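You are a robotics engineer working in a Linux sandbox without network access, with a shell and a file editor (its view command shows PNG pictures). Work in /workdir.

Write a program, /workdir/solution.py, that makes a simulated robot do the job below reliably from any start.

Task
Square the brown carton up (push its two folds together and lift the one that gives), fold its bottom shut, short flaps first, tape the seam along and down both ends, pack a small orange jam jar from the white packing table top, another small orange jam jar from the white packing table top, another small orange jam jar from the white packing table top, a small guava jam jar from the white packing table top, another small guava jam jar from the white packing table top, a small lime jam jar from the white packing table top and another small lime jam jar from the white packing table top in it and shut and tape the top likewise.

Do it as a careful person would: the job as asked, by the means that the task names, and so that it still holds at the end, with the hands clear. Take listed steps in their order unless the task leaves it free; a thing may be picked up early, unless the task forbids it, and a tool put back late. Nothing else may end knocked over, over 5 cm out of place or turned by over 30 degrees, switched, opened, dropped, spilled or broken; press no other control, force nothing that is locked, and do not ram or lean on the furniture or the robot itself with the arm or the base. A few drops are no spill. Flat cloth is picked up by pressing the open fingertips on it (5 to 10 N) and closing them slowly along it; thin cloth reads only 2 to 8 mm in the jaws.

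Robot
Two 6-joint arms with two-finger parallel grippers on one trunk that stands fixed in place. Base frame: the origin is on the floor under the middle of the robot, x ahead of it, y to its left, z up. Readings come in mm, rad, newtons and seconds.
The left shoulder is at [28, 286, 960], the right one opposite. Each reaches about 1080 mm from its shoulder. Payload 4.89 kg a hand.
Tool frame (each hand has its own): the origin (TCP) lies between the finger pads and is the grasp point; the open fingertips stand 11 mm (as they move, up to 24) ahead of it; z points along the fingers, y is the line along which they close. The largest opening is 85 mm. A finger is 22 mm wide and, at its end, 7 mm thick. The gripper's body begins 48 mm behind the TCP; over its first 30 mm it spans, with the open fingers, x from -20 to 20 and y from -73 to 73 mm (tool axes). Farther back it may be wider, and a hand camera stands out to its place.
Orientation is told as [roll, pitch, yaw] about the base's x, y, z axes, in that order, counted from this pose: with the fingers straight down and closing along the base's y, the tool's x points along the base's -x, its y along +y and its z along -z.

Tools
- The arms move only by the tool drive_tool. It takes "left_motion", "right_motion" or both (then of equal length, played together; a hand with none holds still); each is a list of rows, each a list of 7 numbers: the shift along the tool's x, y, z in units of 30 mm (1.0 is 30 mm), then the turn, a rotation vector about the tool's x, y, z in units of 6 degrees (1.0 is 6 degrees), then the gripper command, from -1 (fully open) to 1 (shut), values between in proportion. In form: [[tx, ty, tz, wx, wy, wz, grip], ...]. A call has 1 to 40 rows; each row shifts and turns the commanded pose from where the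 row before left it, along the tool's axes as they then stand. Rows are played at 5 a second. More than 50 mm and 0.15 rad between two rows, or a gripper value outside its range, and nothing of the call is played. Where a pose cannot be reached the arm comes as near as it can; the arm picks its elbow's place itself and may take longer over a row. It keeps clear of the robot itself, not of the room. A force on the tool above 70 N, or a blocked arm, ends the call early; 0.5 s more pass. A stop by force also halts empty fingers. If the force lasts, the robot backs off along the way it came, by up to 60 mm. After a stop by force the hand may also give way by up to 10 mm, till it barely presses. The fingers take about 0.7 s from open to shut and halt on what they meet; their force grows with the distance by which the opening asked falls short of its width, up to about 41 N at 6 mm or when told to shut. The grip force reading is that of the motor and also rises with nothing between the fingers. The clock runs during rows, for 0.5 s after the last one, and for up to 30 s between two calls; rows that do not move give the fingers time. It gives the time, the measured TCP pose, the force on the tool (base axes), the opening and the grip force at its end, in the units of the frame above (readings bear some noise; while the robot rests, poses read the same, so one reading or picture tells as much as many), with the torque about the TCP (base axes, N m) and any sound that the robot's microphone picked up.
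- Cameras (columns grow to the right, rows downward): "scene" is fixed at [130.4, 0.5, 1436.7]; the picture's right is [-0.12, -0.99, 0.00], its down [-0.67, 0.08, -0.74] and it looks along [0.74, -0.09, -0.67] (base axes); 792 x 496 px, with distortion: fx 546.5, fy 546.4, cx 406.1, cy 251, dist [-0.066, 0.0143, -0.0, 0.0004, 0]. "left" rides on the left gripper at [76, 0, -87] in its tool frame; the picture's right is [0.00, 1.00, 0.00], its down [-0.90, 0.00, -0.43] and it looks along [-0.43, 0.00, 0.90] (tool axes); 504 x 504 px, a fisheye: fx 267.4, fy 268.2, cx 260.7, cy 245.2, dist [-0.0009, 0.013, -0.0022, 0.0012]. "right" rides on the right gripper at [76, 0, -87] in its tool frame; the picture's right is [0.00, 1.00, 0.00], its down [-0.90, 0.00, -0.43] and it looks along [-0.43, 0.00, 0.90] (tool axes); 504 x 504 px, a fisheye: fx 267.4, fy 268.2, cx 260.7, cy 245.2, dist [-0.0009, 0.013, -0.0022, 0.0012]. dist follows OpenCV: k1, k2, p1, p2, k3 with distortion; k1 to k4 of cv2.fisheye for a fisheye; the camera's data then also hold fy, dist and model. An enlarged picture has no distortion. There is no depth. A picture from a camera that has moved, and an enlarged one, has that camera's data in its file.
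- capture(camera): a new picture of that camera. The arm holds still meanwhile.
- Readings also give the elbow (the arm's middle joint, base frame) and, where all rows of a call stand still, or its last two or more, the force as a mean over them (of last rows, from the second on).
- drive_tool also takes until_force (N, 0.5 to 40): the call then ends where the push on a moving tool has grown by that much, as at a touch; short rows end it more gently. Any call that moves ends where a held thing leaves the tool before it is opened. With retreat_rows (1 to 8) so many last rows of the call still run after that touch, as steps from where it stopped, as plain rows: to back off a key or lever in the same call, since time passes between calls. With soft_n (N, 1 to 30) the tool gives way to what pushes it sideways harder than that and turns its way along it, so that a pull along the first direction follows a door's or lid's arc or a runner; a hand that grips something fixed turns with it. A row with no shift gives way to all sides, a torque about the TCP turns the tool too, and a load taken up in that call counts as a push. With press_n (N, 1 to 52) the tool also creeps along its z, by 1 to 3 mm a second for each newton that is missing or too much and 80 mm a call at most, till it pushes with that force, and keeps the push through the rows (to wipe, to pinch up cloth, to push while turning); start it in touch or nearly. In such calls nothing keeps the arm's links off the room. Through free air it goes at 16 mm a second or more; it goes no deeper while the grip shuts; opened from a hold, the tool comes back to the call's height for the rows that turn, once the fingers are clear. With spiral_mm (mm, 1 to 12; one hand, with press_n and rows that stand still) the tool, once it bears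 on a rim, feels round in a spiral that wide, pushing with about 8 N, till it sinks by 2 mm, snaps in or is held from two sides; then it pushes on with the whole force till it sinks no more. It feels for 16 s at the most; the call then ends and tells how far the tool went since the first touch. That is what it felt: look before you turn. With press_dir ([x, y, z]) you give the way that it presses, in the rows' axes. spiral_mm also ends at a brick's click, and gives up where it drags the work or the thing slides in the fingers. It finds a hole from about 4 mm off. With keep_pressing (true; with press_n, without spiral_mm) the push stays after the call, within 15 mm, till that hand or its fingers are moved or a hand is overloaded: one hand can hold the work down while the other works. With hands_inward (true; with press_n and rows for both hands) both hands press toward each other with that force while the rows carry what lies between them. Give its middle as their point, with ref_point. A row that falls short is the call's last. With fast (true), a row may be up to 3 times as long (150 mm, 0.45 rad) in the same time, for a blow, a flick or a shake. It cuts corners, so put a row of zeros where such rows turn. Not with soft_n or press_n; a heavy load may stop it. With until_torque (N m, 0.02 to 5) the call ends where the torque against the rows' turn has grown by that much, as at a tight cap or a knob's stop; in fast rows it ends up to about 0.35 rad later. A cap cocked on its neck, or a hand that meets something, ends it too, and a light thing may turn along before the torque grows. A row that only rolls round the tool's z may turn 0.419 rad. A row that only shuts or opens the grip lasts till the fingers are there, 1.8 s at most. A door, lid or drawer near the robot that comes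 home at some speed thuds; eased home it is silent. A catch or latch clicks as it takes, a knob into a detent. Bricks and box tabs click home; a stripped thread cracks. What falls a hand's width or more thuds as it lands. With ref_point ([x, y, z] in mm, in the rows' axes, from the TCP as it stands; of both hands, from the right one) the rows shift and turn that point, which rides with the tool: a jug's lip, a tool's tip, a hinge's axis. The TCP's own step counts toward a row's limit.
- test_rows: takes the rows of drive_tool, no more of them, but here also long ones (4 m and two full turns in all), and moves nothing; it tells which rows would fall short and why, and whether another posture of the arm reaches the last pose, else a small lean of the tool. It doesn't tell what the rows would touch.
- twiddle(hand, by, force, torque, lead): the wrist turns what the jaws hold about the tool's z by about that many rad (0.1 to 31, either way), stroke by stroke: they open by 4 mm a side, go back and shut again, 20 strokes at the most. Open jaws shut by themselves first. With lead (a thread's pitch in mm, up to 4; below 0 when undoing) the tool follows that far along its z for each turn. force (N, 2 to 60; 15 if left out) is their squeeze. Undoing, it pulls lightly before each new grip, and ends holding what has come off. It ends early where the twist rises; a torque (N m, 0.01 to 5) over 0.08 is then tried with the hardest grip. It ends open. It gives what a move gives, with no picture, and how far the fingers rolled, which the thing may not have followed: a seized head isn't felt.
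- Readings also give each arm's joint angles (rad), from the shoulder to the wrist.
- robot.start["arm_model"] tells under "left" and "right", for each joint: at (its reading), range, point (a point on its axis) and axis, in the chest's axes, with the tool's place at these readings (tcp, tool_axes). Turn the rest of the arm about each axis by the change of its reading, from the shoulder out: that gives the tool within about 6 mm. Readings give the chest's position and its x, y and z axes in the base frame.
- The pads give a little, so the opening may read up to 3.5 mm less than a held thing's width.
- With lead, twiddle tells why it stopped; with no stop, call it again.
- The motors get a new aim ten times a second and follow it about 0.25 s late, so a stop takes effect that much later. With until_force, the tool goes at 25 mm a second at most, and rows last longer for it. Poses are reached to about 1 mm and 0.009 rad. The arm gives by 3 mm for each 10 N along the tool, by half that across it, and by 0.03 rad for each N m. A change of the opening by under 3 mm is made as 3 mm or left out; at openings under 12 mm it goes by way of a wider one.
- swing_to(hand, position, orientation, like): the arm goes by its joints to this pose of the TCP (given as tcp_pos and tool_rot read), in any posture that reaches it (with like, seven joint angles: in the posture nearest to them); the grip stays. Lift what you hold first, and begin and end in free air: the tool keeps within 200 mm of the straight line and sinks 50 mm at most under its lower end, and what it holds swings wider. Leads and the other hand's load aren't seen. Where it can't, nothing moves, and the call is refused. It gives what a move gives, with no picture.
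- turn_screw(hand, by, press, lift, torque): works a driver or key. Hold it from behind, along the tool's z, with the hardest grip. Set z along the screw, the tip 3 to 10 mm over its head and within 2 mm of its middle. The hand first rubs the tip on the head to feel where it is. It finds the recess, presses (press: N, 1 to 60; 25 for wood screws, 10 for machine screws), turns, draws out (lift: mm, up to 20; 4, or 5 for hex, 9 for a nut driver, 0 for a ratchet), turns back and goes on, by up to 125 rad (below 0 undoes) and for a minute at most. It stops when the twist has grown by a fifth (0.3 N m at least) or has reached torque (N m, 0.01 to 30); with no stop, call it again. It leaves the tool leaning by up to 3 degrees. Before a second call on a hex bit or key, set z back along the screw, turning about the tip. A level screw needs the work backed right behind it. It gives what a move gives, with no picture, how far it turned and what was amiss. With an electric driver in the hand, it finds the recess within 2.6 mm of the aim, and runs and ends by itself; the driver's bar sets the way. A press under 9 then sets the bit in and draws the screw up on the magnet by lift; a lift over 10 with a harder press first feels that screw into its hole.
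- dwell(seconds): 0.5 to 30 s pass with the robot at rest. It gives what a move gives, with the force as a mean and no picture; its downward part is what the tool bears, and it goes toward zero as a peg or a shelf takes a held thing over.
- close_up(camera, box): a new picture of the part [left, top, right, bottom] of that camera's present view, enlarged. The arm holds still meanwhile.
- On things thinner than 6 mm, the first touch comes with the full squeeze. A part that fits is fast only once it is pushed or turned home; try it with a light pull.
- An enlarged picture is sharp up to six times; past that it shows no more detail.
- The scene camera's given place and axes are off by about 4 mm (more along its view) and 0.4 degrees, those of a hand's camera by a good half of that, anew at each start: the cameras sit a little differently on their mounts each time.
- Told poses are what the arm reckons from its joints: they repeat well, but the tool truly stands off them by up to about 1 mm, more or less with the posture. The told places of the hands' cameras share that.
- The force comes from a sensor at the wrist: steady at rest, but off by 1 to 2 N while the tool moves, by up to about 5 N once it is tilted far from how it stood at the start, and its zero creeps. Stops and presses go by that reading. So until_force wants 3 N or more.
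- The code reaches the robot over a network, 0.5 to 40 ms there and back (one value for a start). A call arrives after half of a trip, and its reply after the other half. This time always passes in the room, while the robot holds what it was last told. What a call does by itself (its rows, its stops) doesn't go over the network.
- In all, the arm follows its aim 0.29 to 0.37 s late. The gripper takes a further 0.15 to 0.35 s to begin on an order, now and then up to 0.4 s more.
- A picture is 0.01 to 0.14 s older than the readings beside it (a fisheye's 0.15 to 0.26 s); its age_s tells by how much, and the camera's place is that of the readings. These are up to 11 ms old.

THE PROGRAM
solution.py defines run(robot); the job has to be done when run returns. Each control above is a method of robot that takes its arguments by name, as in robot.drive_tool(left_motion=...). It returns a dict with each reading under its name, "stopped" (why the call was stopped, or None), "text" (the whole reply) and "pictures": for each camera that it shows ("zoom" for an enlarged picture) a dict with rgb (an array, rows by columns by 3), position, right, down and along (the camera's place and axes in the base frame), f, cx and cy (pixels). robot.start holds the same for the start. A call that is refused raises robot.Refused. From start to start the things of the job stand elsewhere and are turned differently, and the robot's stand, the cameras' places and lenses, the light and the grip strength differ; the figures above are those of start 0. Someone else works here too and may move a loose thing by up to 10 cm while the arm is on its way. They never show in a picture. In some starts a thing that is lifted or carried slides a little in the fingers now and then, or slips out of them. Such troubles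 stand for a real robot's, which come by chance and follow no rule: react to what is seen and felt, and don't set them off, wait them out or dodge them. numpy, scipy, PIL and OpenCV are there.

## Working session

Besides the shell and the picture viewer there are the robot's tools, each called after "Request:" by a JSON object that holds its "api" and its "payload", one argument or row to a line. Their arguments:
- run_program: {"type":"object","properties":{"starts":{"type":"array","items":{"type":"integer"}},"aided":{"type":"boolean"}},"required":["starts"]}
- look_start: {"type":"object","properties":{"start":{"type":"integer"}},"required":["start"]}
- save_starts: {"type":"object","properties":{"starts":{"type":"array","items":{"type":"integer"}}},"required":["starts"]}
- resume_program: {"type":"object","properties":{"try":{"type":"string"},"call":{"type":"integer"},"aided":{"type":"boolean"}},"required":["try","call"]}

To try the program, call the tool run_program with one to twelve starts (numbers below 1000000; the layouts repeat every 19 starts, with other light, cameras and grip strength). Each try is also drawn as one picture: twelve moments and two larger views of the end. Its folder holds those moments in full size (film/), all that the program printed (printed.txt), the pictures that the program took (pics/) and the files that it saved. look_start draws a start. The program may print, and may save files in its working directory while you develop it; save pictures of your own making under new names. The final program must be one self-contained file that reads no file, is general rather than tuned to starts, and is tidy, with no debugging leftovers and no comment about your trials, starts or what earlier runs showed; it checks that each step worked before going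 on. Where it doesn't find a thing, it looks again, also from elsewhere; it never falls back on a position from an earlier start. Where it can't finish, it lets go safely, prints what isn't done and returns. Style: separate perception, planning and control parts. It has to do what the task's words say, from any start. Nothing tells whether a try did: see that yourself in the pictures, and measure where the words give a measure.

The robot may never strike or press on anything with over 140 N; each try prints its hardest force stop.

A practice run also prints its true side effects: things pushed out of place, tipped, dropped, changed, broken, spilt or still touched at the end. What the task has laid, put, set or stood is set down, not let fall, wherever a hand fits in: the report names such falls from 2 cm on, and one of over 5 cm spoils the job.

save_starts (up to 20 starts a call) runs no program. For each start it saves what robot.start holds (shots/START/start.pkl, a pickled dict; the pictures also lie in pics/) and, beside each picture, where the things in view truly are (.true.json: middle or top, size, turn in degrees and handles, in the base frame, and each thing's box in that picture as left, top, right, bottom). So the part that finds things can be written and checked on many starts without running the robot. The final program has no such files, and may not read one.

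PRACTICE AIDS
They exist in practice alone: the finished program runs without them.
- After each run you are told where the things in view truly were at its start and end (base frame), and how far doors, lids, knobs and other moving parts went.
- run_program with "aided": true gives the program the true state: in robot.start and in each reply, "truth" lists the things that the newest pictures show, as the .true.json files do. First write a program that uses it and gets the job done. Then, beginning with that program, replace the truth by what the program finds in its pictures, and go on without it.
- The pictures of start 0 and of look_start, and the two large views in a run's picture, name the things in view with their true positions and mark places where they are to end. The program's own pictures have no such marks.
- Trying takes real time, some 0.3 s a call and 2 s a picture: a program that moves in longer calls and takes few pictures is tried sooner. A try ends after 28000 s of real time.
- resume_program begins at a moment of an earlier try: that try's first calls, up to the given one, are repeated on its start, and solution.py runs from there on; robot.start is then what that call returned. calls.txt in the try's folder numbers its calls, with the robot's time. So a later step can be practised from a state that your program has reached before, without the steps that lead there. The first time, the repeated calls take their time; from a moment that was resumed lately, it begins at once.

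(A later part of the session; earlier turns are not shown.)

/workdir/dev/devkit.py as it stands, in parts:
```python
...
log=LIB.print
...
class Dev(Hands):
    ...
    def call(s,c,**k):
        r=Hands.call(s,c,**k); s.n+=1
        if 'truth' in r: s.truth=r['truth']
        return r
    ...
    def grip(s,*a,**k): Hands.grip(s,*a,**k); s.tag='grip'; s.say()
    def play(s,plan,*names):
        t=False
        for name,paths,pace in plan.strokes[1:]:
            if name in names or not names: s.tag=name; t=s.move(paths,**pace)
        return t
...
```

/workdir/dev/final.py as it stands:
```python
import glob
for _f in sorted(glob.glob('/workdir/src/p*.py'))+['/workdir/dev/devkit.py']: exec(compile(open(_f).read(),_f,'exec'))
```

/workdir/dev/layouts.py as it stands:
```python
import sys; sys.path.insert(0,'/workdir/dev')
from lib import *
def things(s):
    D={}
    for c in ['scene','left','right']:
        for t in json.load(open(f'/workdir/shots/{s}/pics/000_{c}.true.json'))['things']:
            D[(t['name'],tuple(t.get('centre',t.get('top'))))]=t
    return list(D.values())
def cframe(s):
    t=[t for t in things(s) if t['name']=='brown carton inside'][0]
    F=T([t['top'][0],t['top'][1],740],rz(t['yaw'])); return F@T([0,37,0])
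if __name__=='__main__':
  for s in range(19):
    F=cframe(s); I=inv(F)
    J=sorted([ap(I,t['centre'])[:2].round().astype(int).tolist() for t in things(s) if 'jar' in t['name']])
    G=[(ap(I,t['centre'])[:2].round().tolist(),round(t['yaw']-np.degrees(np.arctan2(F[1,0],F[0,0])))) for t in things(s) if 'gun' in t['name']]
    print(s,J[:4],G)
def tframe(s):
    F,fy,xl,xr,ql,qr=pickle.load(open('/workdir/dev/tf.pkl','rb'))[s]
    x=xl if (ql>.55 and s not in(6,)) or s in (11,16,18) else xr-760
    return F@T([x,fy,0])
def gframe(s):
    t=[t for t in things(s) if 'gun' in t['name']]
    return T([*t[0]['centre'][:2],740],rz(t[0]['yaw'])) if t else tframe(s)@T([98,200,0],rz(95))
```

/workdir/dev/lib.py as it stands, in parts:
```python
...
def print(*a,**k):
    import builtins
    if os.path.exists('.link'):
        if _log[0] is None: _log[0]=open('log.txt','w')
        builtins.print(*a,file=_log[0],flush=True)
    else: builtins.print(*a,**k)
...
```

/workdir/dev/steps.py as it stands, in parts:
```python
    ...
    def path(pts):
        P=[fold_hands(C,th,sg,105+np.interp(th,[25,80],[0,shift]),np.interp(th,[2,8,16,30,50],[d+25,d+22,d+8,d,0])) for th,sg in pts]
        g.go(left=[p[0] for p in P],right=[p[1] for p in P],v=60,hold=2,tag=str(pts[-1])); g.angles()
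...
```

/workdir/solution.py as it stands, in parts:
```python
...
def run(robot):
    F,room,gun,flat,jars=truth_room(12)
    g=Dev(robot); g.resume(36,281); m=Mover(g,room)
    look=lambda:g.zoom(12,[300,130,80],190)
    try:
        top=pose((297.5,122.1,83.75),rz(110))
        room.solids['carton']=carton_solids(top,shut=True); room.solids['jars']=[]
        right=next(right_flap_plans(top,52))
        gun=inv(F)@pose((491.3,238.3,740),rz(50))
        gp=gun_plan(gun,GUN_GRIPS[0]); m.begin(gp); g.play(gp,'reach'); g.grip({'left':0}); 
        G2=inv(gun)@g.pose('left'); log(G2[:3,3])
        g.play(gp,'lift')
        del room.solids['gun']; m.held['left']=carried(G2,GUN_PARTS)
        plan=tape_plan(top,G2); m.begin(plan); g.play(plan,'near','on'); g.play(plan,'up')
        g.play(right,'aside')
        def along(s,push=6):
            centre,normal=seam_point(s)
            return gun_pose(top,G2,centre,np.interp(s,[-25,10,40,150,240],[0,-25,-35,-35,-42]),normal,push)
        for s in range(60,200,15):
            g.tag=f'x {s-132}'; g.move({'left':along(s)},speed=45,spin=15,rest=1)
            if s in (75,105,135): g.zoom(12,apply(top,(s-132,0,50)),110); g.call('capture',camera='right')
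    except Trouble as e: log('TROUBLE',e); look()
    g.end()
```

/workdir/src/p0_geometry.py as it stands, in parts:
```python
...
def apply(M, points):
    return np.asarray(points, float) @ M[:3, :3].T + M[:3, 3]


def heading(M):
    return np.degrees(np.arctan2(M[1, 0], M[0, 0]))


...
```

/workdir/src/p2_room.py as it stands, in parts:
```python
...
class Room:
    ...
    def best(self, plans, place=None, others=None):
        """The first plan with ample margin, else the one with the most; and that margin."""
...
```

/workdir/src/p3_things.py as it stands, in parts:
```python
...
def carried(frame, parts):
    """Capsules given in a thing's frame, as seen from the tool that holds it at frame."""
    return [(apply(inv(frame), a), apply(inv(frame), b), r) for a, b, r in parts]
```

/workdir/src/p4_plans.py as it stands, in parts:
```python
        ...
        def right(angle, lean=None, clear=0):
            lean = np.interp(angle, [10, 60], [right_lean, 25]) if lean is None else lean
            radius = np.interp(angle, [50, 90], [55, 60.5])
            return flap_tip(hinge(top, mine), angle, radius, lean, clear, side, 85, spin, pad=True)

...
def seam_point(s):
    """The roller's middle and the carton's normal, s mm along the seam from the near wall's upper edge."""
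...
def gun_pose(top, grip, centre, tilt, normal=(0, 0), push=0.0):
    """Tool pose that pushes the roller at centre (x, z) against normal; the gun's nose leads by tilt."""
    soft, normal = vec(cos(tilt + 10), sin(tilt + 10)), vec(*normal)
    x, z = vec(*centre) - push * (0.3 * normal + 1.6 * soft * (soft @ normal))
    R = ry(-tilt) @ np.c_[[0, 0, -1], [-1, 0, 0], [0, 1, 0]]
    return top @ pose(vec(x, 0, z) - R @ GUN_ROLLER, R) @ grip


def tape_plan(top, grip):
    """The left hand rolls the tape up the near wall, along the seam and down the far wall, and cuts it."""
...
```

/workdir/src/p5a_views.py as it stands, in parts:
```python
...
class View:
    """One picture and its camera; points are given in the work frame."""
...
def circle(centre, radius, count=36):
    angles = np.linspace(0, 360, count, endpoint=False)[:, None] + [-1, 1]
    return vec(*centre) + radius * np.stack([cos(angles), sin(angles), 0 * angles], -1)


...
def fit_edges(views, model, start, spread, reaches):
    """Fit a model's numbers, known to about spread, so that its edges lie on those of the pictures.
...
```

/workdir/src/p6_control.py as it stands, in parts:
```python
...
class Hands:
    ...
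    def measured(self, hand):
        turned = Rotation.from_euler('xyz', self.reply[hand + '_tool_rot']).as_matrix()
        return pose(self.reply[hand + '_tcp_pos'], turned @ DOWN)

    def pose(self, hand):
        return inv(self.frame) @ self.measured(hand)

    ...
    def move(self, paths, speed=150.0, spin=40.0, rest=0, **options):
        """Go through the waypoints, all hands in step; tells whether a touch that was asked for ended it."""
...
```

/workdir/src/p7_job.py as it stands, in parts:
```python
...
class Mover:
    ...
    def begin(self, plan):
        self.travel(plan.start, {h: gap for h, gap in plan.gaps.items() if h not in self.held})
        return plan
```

View /workdir/view/m.png

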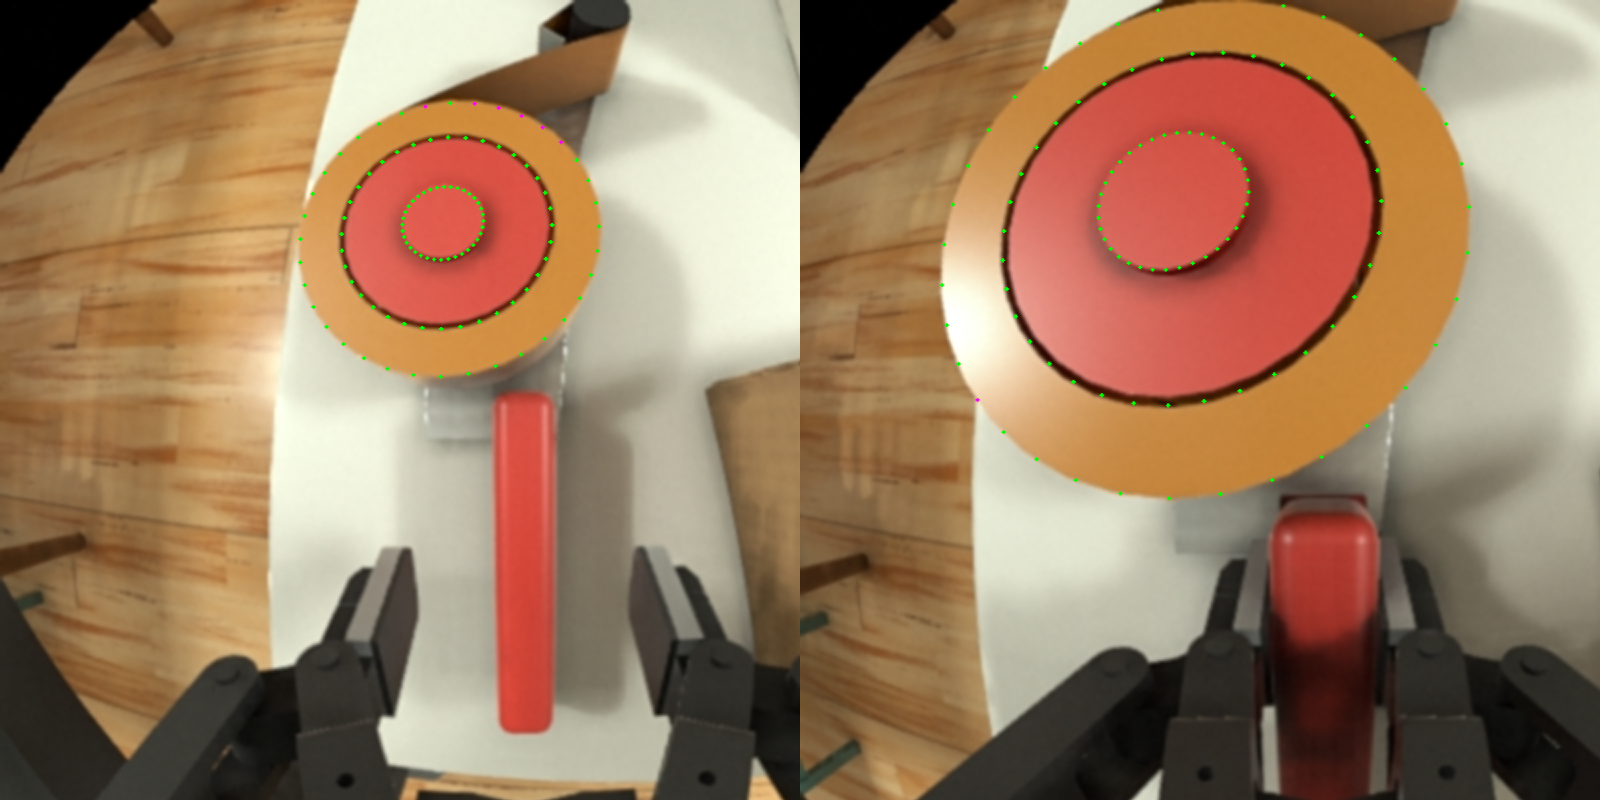

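```bash
cd /workdir && cat >> dev/devkit.py <<'E'
ROLL=np.concatenate([circle((35.6,9.3,52),52.5,48),circle((35.6,9.3,55.7),13.7,16)])
class InHand:
    def __init__(s,g,grip):
        s.g=g; s.grip=grip; s.off=np.zeros(3); s.x=np.zeros(4)
        v=s.view(); s.off,ok=fit_edges([v],lambda x,eye=None:ROLL+x if eye is None else np.ones(len(ROLL),bool),s.off,vec(4,4,4),(12,6,3,1.5)); log('   roll offset',s.off,np.nanmean(ok))
    def view(s):
        p=s.g.call('capture',camera='left')['pictures']['left']; return View(p,s.g.measured('left')@inv(s.grip))
    def slip(s,x): c=vec(s.grip[0,3],0,29); return pose(c+x[1:],ry(x[0]))@pose(-c)
    def __call__(s,tag=''):
        v=s.view(); best=None
        for a in (0,4,-4,8):
            x,ok=fit_edges([v],lambda x,eye=None:apply(s.slip(x),ROLL)+s.off if eye is None else np.ones(len(ROLL),bool),vec(a,0,0,0),vec(5,1,1,1),(10,5,3,1.5))
            if best is None or np.nanmean(ok)>best[0]: best=(np.nanmean(ok),x)
        log('   slip',tag,best[1],round(best[0],2),'torque',np.round(100*(s.g.measured('left')@inv(s.grip))[:3,:3].T@s.g.reply['left_ft_torque'])); return inv(s.slip(best[1]))@s.grip
E
python3 - <<'E'
s=open('solution.py').read()
a=s.index("        g.play(gp,'lift')"); b=s.index("    except Trouble")
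s=s[:a]+"""        ih=InHand(g,G2); g.play(gp,'lift'); ih('lift')
        del room.solids['gun']; m.held['left']=carried(G2,GUN_PARTS)
        plan=tape_plan(top,G2); m.begin(plan); g.play(plan,'near'); ih('near'); g.play(plan,'on'); ih()
        def along(s):
            centre,normal=seam_point(s)
            return gun_pose(top,G2,centre,np.interp(s,[-25,10,40,150,240],[0,-25,-35,-35,-42]),normal,np.interp(s,[10,28],[4,6]))
        for S in ((-28,-20),(-14,-8,-4,0),(2.5,5,7.5,10),(12.5,15,17.5,20),(22.5,25,28),(32,38,45)):
            g.tag=f's {S[-1]}'; g.move({'left':[along(s) for s in S]},speed=35,spin=15,rest=2); ih()
        for name,paths,pace in right.strokes:
            if name=='aside': g.move(paths,**pace); ih()
        for s in (52,60,75):
            g.tag=f'x {s-132}'; g.move({'left':along(s)},speed=45,spin=15,rest=2); ih()
"""+s[b:]
open('solution.py','w').write(s)
E
```

```text
(no output)
```

Request:
{"api": "resume_program", "payload": {
  "try": "036_start12",
  "call": 281,
  "aided": true
}}

```text
start 12: the program ran to its end; ended at 585 s after 36 calls; force stops 0; side effects: parcel front top is still touched; parcel gun is still touched; picture: runs/040_start12/film.png
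truly, at the start (base frame, mm): brown carton middle [582.0, 14.0, 742.0], turned -35.0 degrees; small orange jam jar middle [832.0, -280.0, 766.0], turned -36.0 degrees; brown carton inside top [560.0, -16.0, 813.0], turned -35.0 degrees; small orange jam jar middle [811.0, -145.0, 766.0], turned -53.0 degrees; small orange jam jar middle [767.0, -218.0, 766.0], turned -56.0 degrees; small guava jam jar middle [903.0, -209.0, 766.0], turned -46.0 degrees; small guava jam jar middle [848.0, -90.0, 766.0], turned -47.0 degrees; small lime jam jar middle [899.0, -42.0, 766.0], turned -34.0 degrees; small lime jam jar middle [975.0, -122.0, 766.0], turned -31.0 degrees; brown carton back bottom flap middle [650.0, -131.0, 751.0], turned to 0.0 degrees (shut 90.0, open 0.0); red tape gun middle [492.0, 234.0, 769.0], turned 50.0 degrees; brown carton left top flap middle [596.0, 96.0, 748.0], turned to 0.0 degrees (shut 90.0, open 0.0); brown carton front top flap middle [627.0, 78.0, 742.0], turned to 0.0 degrees (shut 90.0, open 0.0); brown carton left wall middle [553.0, 34.0, 748.0], turned to 2.0 degrees (shut 90.0, open 0.0); brown carton back wall middle [696.0, -67.0, 751.0], turned to 178.0 degrees (shut 90.0, open 0.0); brown carton front bottom flap middle [536.0, -50.0, 742.0], turned to 0.0 degrees (shut 90.0, open 0.0)
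truly, at the end (base frame, mm): brown carton middle [646.0, 7.0, 785.0], turned -115.0 degrees; brown carton inside top [581.0, 37.0, 748.0], turned -115.0 degrees; brown carton front top flap middle [614.0, 22.0, 828.0], turned to 90.3 degrees (shut 90.0, open 0.0); red tape gun middle [578.0, 22.0, 986.0], turned -101.0 degrees; brown carton left top flap middle [611.0, 101.0, 824.0], turned to 90.0 degrees (shut 90.0, open 0.0); brown carton right top flap middle [551.0, -28.0, 824.0], turned to 90.0 degrees (shut 90.0, open 0.0); brown carton back top flap middle [548.0, 51.0, 828.0], turned to 90.3 degrees (shut 90.0, open 0.0); brown carton front bottom flap middle [614.0, 22.0, 742.0], turned to 90.0 degrees (shut 90.0, open 0.0); brown carton left wall middle [625.0, 134.0, 785.0], turned to 89.5 degrees (shut 90.0, open 0.0); brown carton right wall middle [536.0, -60.0, 785.0], turned to 89.5 degrees (shut 90.0, open 0.0); brown carton back wall middle [515.0, 66.0, 785.0], turned to 90.5 degrees (shut 90.0, open 0.0); carton leaflet middle [927.0, 168.0, 873.0], turned -39.0 degrees
truly, parts that move: brown carton back bottom flap turns from 90 (shut) to 0 (open) degrees: 0 at the start, 0 to 90 on the way, 90 at the end; brown carton left top flap turns from 90 (shut) to 0 (open) degrees: 0 at the start, 0 to 90 on the way, 90 at the end; brown carton front top flap turns from 90 (shut) to 0 (open) degrees: 0 at the start, 0 to 90.3 on the way, 90.3 at the end; brown carton left wall turns from 90 (shut) to 0 (open) degrees: 2 at the start, 2 to 89.5 on the way, 89.5 at the end; brown carton back wall turns from 90 (shut) to 0 (open) degrees: 178 at the start, 90.5 to 178 on the way, 90.5 at the end; brown carton front bottom flap turns from 90 (shut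) to 0 (open) degrees: 0 at the start, 0 to 90 on the way, 90 at the end; brown carton back top flap turns from 90 (shut) to 0 (open) degrees: 90.3 at the start, 90.3 to 90.3 on the way, 90.3 at the end; brown carton right top flap turns from 90 (shut) to 0 (open) degrees: 90 at the start, 90 to 90 on the way, 90 at the end
```

```bash
cd /workdir; W=300 ./lg 44
```

```text
/workdir/runs/040_start12
[282] t=550  L p[116.  126.9 118.3] f[0.6 1.2 0.1] g54.7 R p[287.8 169.4 111.8] f[ 0.4  1.8 13.6] g50.4
[283] t=552 reach L p[113.5 158.   33.3] f[0.3 0.7 0.4] g54.7 R p[287.8 169.4 111.8] f[ 0.8  2.3 13. ] g50.4
[284] t=554 grip L p[113.2 157.6  33.6] f[0.3 0.4 1. ] g22.1 R p[287.8 169.4 111.8] f[-0.   2.4 13.1] g50.4
[-44.9 -17.3  33.6]
   roll offset [ 0.2  0.5 -0.2] 0.984375
[286] t=556 lift L p[112.5 157.5 143.4] f[ 0.4  0.7 -4.5] g22.1 R p[287.8 169.5 111.8] f[ 0.9  2.3 13.5] g50.4
   slip lift [ 0.6  0.3 -0.5  0.1] 0.98 torque [-2. 36. -2.]
[288] t=560  L p[360.4 -67.6 256.3] f[-0.4  0.8 -7.9] g22.1 R p[287.8 169.5 111.8] f[-0.9  1.1 13.8] g50.4
[289] t=561 near L p[348.8 -34.2 230.8] f[-0.9  1.3 -8.1] g22.1 R p[287.8 169.5 111.8] f[ 0.2  1.3 13.9] g50.4
   slip near [ 2.   2.  -0.6  0.7] 1.0 torque [23. 35. -4.]
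[291] t=563 on L p[342.8 -17.8 234.2] f[ 0.6 -2.9 -8.1] g22.1 R p[287.8 169.5 111.8] f[ 0.4  2.1 13.4] g50.4 heard: rip
   slip  [1.6 1.6 0.4 0.6] 0.97 torque [19. 39. 76.]
[293] t=565 s -20 L p[338.5  -6.5 253.7] f[ 0.5 -2.2 -8.4] g22.1 R p[287.8 169.5 111.8] f[ 0.3  2.  13.3] g50.4 heard: rip
   slip  [1.7 1.9 0.4 0.6] 1.0 torque [17. 28. 60.]
[295] t=568 s 0 L p[322.2  38.1 271.3] f[ 0.6 -3.5 -9. ] g22.1 R p[287.8 169.5 111.8] f[ 0.2  1.9 13.2] g50.4 heard: rip
   slip  [2.  1.9 0.5 0.7] 0.98 torque [22. 34. 76.]
[297] t=570 s 10 L p[313.   62.  275.8] f[ 0.5 -2.5 -6.6] g22.1 R p[287.9 169.4 111.8] f[ 0.2  1.9 13.1] g50.4 heard: rip
   slip  [1.7 1.8 0.1 0.6] 0.95 torque [24. 36. 60.]
[299] t=572 s 20 L p[307.5  78.5 278.7] f[-0.1 -1.5 -5.4] g22.1 R p[287.8 169.5 111.8] f[ 0.4  1.8 13.6] g50.4
   slip  [1.8 1.6 0.5 0.8] 0.95 torque [29. 36. 50.]
[301] t=574 s 28 L p[303.2  89.7 278.2] f[-0.3 -0.6 -5.1] g22.1 R p[287.8 169.5 111.8] f[ 0.4  1.9 13.2] g50.4
   slip  [1.9 1.6 0.1 0.7] 0.95 torque [27. 29. 34.]
[303] t=576 s 45 L p[292.8 117.6 272.9] f[-0.8  0.4 -4.5] g22.1 R p[287.8 169.5 111.8] f[ 0.1  1.7 13.2] g50.4 heard: rip
   slip  [1.9 1.6 0.  0.9] 0.95 torque [37. 40. 37.]
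[305] t=577  L p[293.  117.8 272.9] f[-0.7  0.4 -4.1] g22.1 R p[287.8 168.1 118.2] f[0.1 2.  0.9] g49.9
   slip  [1.9 1.6 0.  0.9] 0.91 torque [36. 41. 39.]
[307] t=579  L p[293.2 118.6 273.9] f[-0.6  0.4 -1.4] g22.1 R p[359.7 145.2 131.4] f[0.3 1.7 1.1] g49.9
   slip  [ 7.6  3.8 -0.7  0.5] 0.95 torque [48. 48. 70.]
[309] t=581  L p[292.8 118.4 274. ] f[-0.5  0.6 -1.1] g22.1 R p[359.2 145.2 111.4] f[-0.5  0.9 15. ] g50.4
   slip  [ 7.3  3.3 -0.9  0.1] 0.8 torque [49. 46. 71.]
[311] t=582 x -80 L p[290.1 123.7 273.9] f[-0.5  0.1 -1.3] g22.1 R p[359.2 145.2 111.3] f[-0.4  1.  15. ] g50.4
   slip  [ 6.7  2.6 -1.1 -0.2] 0.64 torque [47. 42. 74.]
[313] t=584 x -72 L p[286.9 131.6 273.8] f[-0.3  0.1 -0.5] g22.1 R p[359.2 145.2 111.3] f[-0.4  1.  15.1] g50.4
   slip  [ 6.7  2.3 -1.2 -0. ] 0.69 torque [36. 45. 69.]
[315] t=585 x -57 L p[281.9 145.9 274.1] f[-0.4  0.2 -1.7] g22.1 R p[359.2 145.2 111.3] f[-0.5  0.6 15. ] g50.4
   slip  [ 6.8  2.5 -0.7 -0.3] 0.66 torque [44. 37. 64.]
```

```bash
cd /workdir; cat runs/031_start12/solution.py; grep -v '^  ' runs/031_start12/log.txt | cut -c1-170 | tail -42; python3 - <<'E'
import sys; sys.path.insert(0,'/workdir/dev')
from final import *
for s in range(19):
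    F=LY.tframe(s); L=[t for t in LY.things(s) if t['name']=='carton leaflet']
    print(s,[(apply(inv(F),t['centre']),t['yaw']-round(heading(F)),t['size']) for t in L],round(heading(F),1))
E
```

```text
import sys; sys.path.insert(0,'/workdir/dev')
from final import *
def run(robot):
    F,room,gun,flat,jars=truth_room(12)
    g=Dev(robot,121); g.frame=F; g.opening=dict(left=55,right=50); m=Mover(g,room)
    look=lambda:g.zoom(12,[350,130,100],190)
    def carry(P,Q,hs,pitch):
        parts=[room.best(list(carry_plans(h,P,Q,hs,pitch))) for h in HANDS]; plan=parts[0][0].beside(parts[1][0]); log('carry',[p[1] for p in parts],why(room,plan))
        m.begin(plan); g.play(plan,'reach','squeeze','carry'); look(); g.play(plan,'set','leave'); look()
    try:
        P=pose((356,130.5,0),rz(86)); Q=pose((340,150,0),rz(70)); K=pose((300,121,0),rz(110))
        room.solids['carton']=carton_solids(P@shift(z=153),shut=True)
        carry(P,Q,(114,114),0)
        room.solids['carton']=carton_solids(Q@shift(z=153),shut=True)
        carry(Q,Q,(114,108.5),-90)
        room.solids['carton']=[Solid(Q,(-120,-75,0),(120,75,220))]
        carry(Q,Q,(108.5,LID),-90)
        room.solids['carton']=carton_solids(Q@shift(z=84))
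        carry(Q,K,(LID,LID),0)
        g.show('carton')
    except Trouble as e: log('TROUBLE',e)
    g.end()
carry [15.0, 15.0] l gun 68
[122] t=216  L p[214.6 140.8 168.6] f[ 0.4  0.  -3.5] g50.4 R p[497.  121.1 169.1] f[0.1 2.1 1.9] g50.4
[123] t=217 reach L p[245.1 138.4 119.1] f[-0.1 -0.1 -3.8] g50.4 R p[466.4 123.4 119.5] f[0.6 1.9 2.5] g50.4
[124] t=219 squeeze L p[259.9 137.2 118.9] f[-5.2 -0.9 -3.1] g50.9 R p[452.2 124.2 119.7] f[4.7 3.1 1.2] g50.4
[125] t=222 carry L p[249.5 183.1 130.8] f[-5.   0.2 -4.8] g50.9 R p[431.1 117.7 131.7] f[5.4 1.3 0.8] g50.4
[127] t=223 set L p[249.5 182.6 118.9] f[-5.4  0.4 -3.2] g50.9 R p[431.1 117.7 120.3] f[6.2 0.6 1.5] g50.4
[128] t=224 leave L p[231.1 190.5 118.9] f[ 0.6 -1.  -4.4] g50.4 R p[449.5 110.6 119.5] f[-0.1  2.   1.4] g50.4
[129] t=226 leave L p[206.3 198.4 168.9] f[ 0.4 -0.5 -3.8] g50.4 R p[472.7 101.8 169.5] f[0.1 2.4 1.4] g50.4
carry [15.0, 15.0] r reach 29
[131] t=228  L p[208.8 202.8 167.6] f[ 0.  -2.7 -4.4] g50.4 R p[474.5 105.3 168.4] f[1.1 3.1 1.9] g50.4
[132] t=229 reach L p[237.7 191.8 117.2] f[ 0.1 -2.  -4.4] g50.4 R p[445.2 116.2 117.6] f[0.9 2.9 2.1] g50.4
[133] t=231 squeeze L p[251.3 187.3 117.2] f[-6.7 -0.4 -4.6] g50.9 R p[432.3 121.2 118.1] f[7.4 0.6 1.1] g50.4
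[134] t=236 carry L p[248.5 179.9 123.7] f[-5.7  2.4 -3.6] g50.9 R p[429.9 113.7 124.5] f[ 4.5 -0.2  0.8] g50.4
[136] t=237 set L p[248.7 180.6 112.2] f[-5.9  3.4 -2.9] g50.9 R p[429.8 113.9 113.4] f[4.5 0.5 3.4] g50.4
[137] t=238 leave L p[230.1 186.3 111.5] f[-0.4  0.8 -4.1] g50.4 R p[447.8 106.8 112.2] f[-1.   1.7  1. ] g50.4
[138] t=239 leave L p[205.7 195.7 162.3] f[-0.6  0.7 -4.2] g50.4 R p[471.7  98.6 162.2] f[-0.3  1.8  1.1] g50.4
carry [np.float64(0.06723418445965379), np.float64(12.468943678841903)] l gun 0
[140] t=245  L p[209.1 203.9 158.3] f[-0.7 -2.3 -5.4] g50.4 R p[472.5 101.1 158.7] f[0.8 3.2 2.4] g50.4
[141] t=247 reach L p[237.8 192.9 107.9] f[-0.8 -2.6 -5.6] g50.4 R p[443.7 111.4 108.9] f[1.  2.7 2.2] g50.4
[142] t=249 squeeze L p[251.8 188.4 108.4] f[-6.6 -0.6 -5.2] g50.9 R p[431.2 115.9 109. ] f[7.2 1.3 1.4] g50.4
[143] t=254 carry L p[250.1 183.5  62.1] f[-6.9  2.1 -4. ] g50.9 R p[431.6 117.1  58. ] f[ 6.6 -0.5  1.2] g50.4
[145] t=255 set L p[249.9 183.7  51.2] f[-6.6  1.8 -0.3] g50.9 R p[431.4 117.5  45.9] f[6.4 0.1 1.6] g50.4
[146] t=257 leave L p[231.  189.7  48.9] f[ 0.5 -0.5 -3.9] g50.4 R p[449.8 110.6  45.6] f[-0.3  2.4  1.6] g50.4
[147] t=258 leave L p[207.4 198.5  99. ] f[ 0.4 -0.3 -4.1] g50.4 R p[472.9 102.2  94.7] f[-0.1  2.7  1.5] g50.4
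carry [np.float64(7.838434573671492), 15.0] l gun 8
[149] t=263  L p[209.6 198.3 104.5] f[ 0.2 -0.2 -3.1] g50.4 R p[472.  100.8 100.8] f[-0.6  2.   1.4] g50.4
[150] t=265 reach L p[238.  187.2  54.6] f[ 0.3 -0.1 -2.4] g50.4 R p[442.5 111.6  51.1] f[-0.3  2.7  0.7] g50.4
[151] t=267 squeeze L p[251.7 182.6  54.5] f[-7.2  2.4 -3. ] g50.9 R p[430.2 115.7  51. ] f[ 6.6 -0.6  0.9] g50.4
[152] t=269 carry L p[211.5  88.9  66.3] f[-5.3  0.1 -2.8] g50.9 R p[390.6 153.3  63.7] f[6.2 2.9 1.2] g50.4
[154] t=271 set L p[211.5  89.   54.2] f[-6.2 -0.1 -2.5] g50.9 R p[390.4 153.3  51. ] f[7.2 3.  1.2] g50.4
[155] t=272 leave L p[192.2  82.4  54.4] f[ 0.4  1.2 -2.2] g50.4 R p[408.7 160.3  51.2] f[0.1 2.  1.5] g50.4
[156] t=273 leave L p[169.2  74.1 104.7] f[ 0.8  0.8 -2.3] g50.4 R p[433.1 169.5 101. ] f[-0.2  1.8  0.7] g50.4
0 [] -45.0
1 [(array([473.9, 450.9, 133. ]), 0.0, [420.0, 193.0, 265.0])] -45.0
2 [] -45.0
3 [(array([425.1, 468.8, 133. ]), 2.0, [420.0, 193.0, 265.0])] -45.0
4 [(array([477.8, 449.9, 133. ]), 0.0, [420.0, 193.0, 265.0])] -45.0
5 [(array([439.9, 465.1, 133. ]), 3.0, [420.0, 193.0, 265.0])] -45.0
6 [(array([340.6, 474. , 133. ]), 1.0, [420.0, 193.0, 265.0])] -45.0
7 [(array([443. , 472.8, 133. ]), -2.0, [420.0, 193.0, 265.0])] -45.0
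8 [] -90.0
9 [(array([393.1, 485.9, 133. ]), 0.0, [420.0, 193.0, 265.0])] -45.0
10 [(array([418.6, 435.7, 133. ]), 0.0, [420.0, 193.0, 265.0])] -45.0
11 [(array([463.7, 449.6, 133. ]), 1.0, [420.0, 193.0, 265.0])] -45.0
12 [] -45.0
13 [] -90.0
14 [] -45.0
15 [(array([435.2, 438.9, 133. ]), 0.0, [420.0, 193.0, 265.0])] -45.0
16 [] -90.0
17 [] -45.0
18 [] -90.0
```

```bash
cd /workdir && ls -la src dev && wc -l src/*
```

```text
dev:
total 96
drwxr-xr-x 3 agent agent  4096 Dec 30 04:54 .
drwxr-xr-x 9 agent agent  4096 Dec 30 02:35 ..
drwxr-xr-x 2 agent agent  4096 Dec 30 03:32 __pycache__
-rw-r--r-- 1 agent agent   778 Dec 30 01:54 chk.py
-rw-r--r-- 1 agent agent  6028 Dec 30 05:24 devkit.py
-rw-r--r-- 1 agent agent   131 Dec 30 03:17 final.py
-rw-r--r-- 1 agent agent  3357 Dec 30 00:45 kin.py
-rw-r--r-- 1 agent agent  1155 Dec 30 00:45 layouts.py
-rw-r--r-- 1 agent agent 10581 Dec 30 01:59 lib.py
-rw-r--r-- 1 agent agent   751 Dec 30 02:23 ov.py
-rw-r--r-- 1 agent agent   941 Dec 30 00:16 rect.py
-rw-r--r-- 1 agent agent  8818 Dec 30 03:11 steps.py
-rw-r--r-- 1 agent agent  2414 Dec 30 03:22 t_feas.py
-rw-r--r-- 1 agent agent  1031 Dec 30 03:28 t_feas2.py
-rw-r--r-- 1 agent agent   454 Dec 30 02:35 t_model.py
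-rw-r--r-- 1 agent agent  1053 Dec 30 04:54 t_pick.py
-rw-r--r-- 1 agent agent  1207 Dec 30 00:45 tablefit.py
-rw-r--r-- 1 agent agent  5107 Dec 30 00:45 tf.pkl

src:
total 72
drwxr-xr-x 2 agent agent  4096 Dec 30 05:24 .
drwxr-xr-x 9 agent agent  4096 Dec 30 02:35 ..
-rw-r--r-- 1 agent agent  2599 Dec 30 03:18 p0_geometry.py
-rw-r--r-- 1 agent agent  5722 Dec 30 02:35 p1_model.py
-rw-r--r-- 1 agent agent  6181 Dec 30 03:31 p2_room.py
-rw-r--r-- 1 agent agent  2992 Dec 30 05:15 p3_things.py
-rw-r--r-- 1 agent agent 17601 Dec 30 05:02 p4_plans.py
-rw-r--r-- 1 agent agent  6605 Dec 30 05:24 p5a_views.py
-rw-r--r-- 1 agent agent  5566 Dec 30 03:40 p6_control.py
-rw-r--r-- 1 agent agent  2550 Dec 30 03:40 p7_job.py
  108 src/p0_geometry.py
  111 src/p1_model.py
  125 src/p2_room.py
   63 src/p3_things.py
  314 src/p4_plans.py
  122 src/p5a_views.py
  115 src/p6_control.py
   56 src/p7_job.py
 1014 total
```

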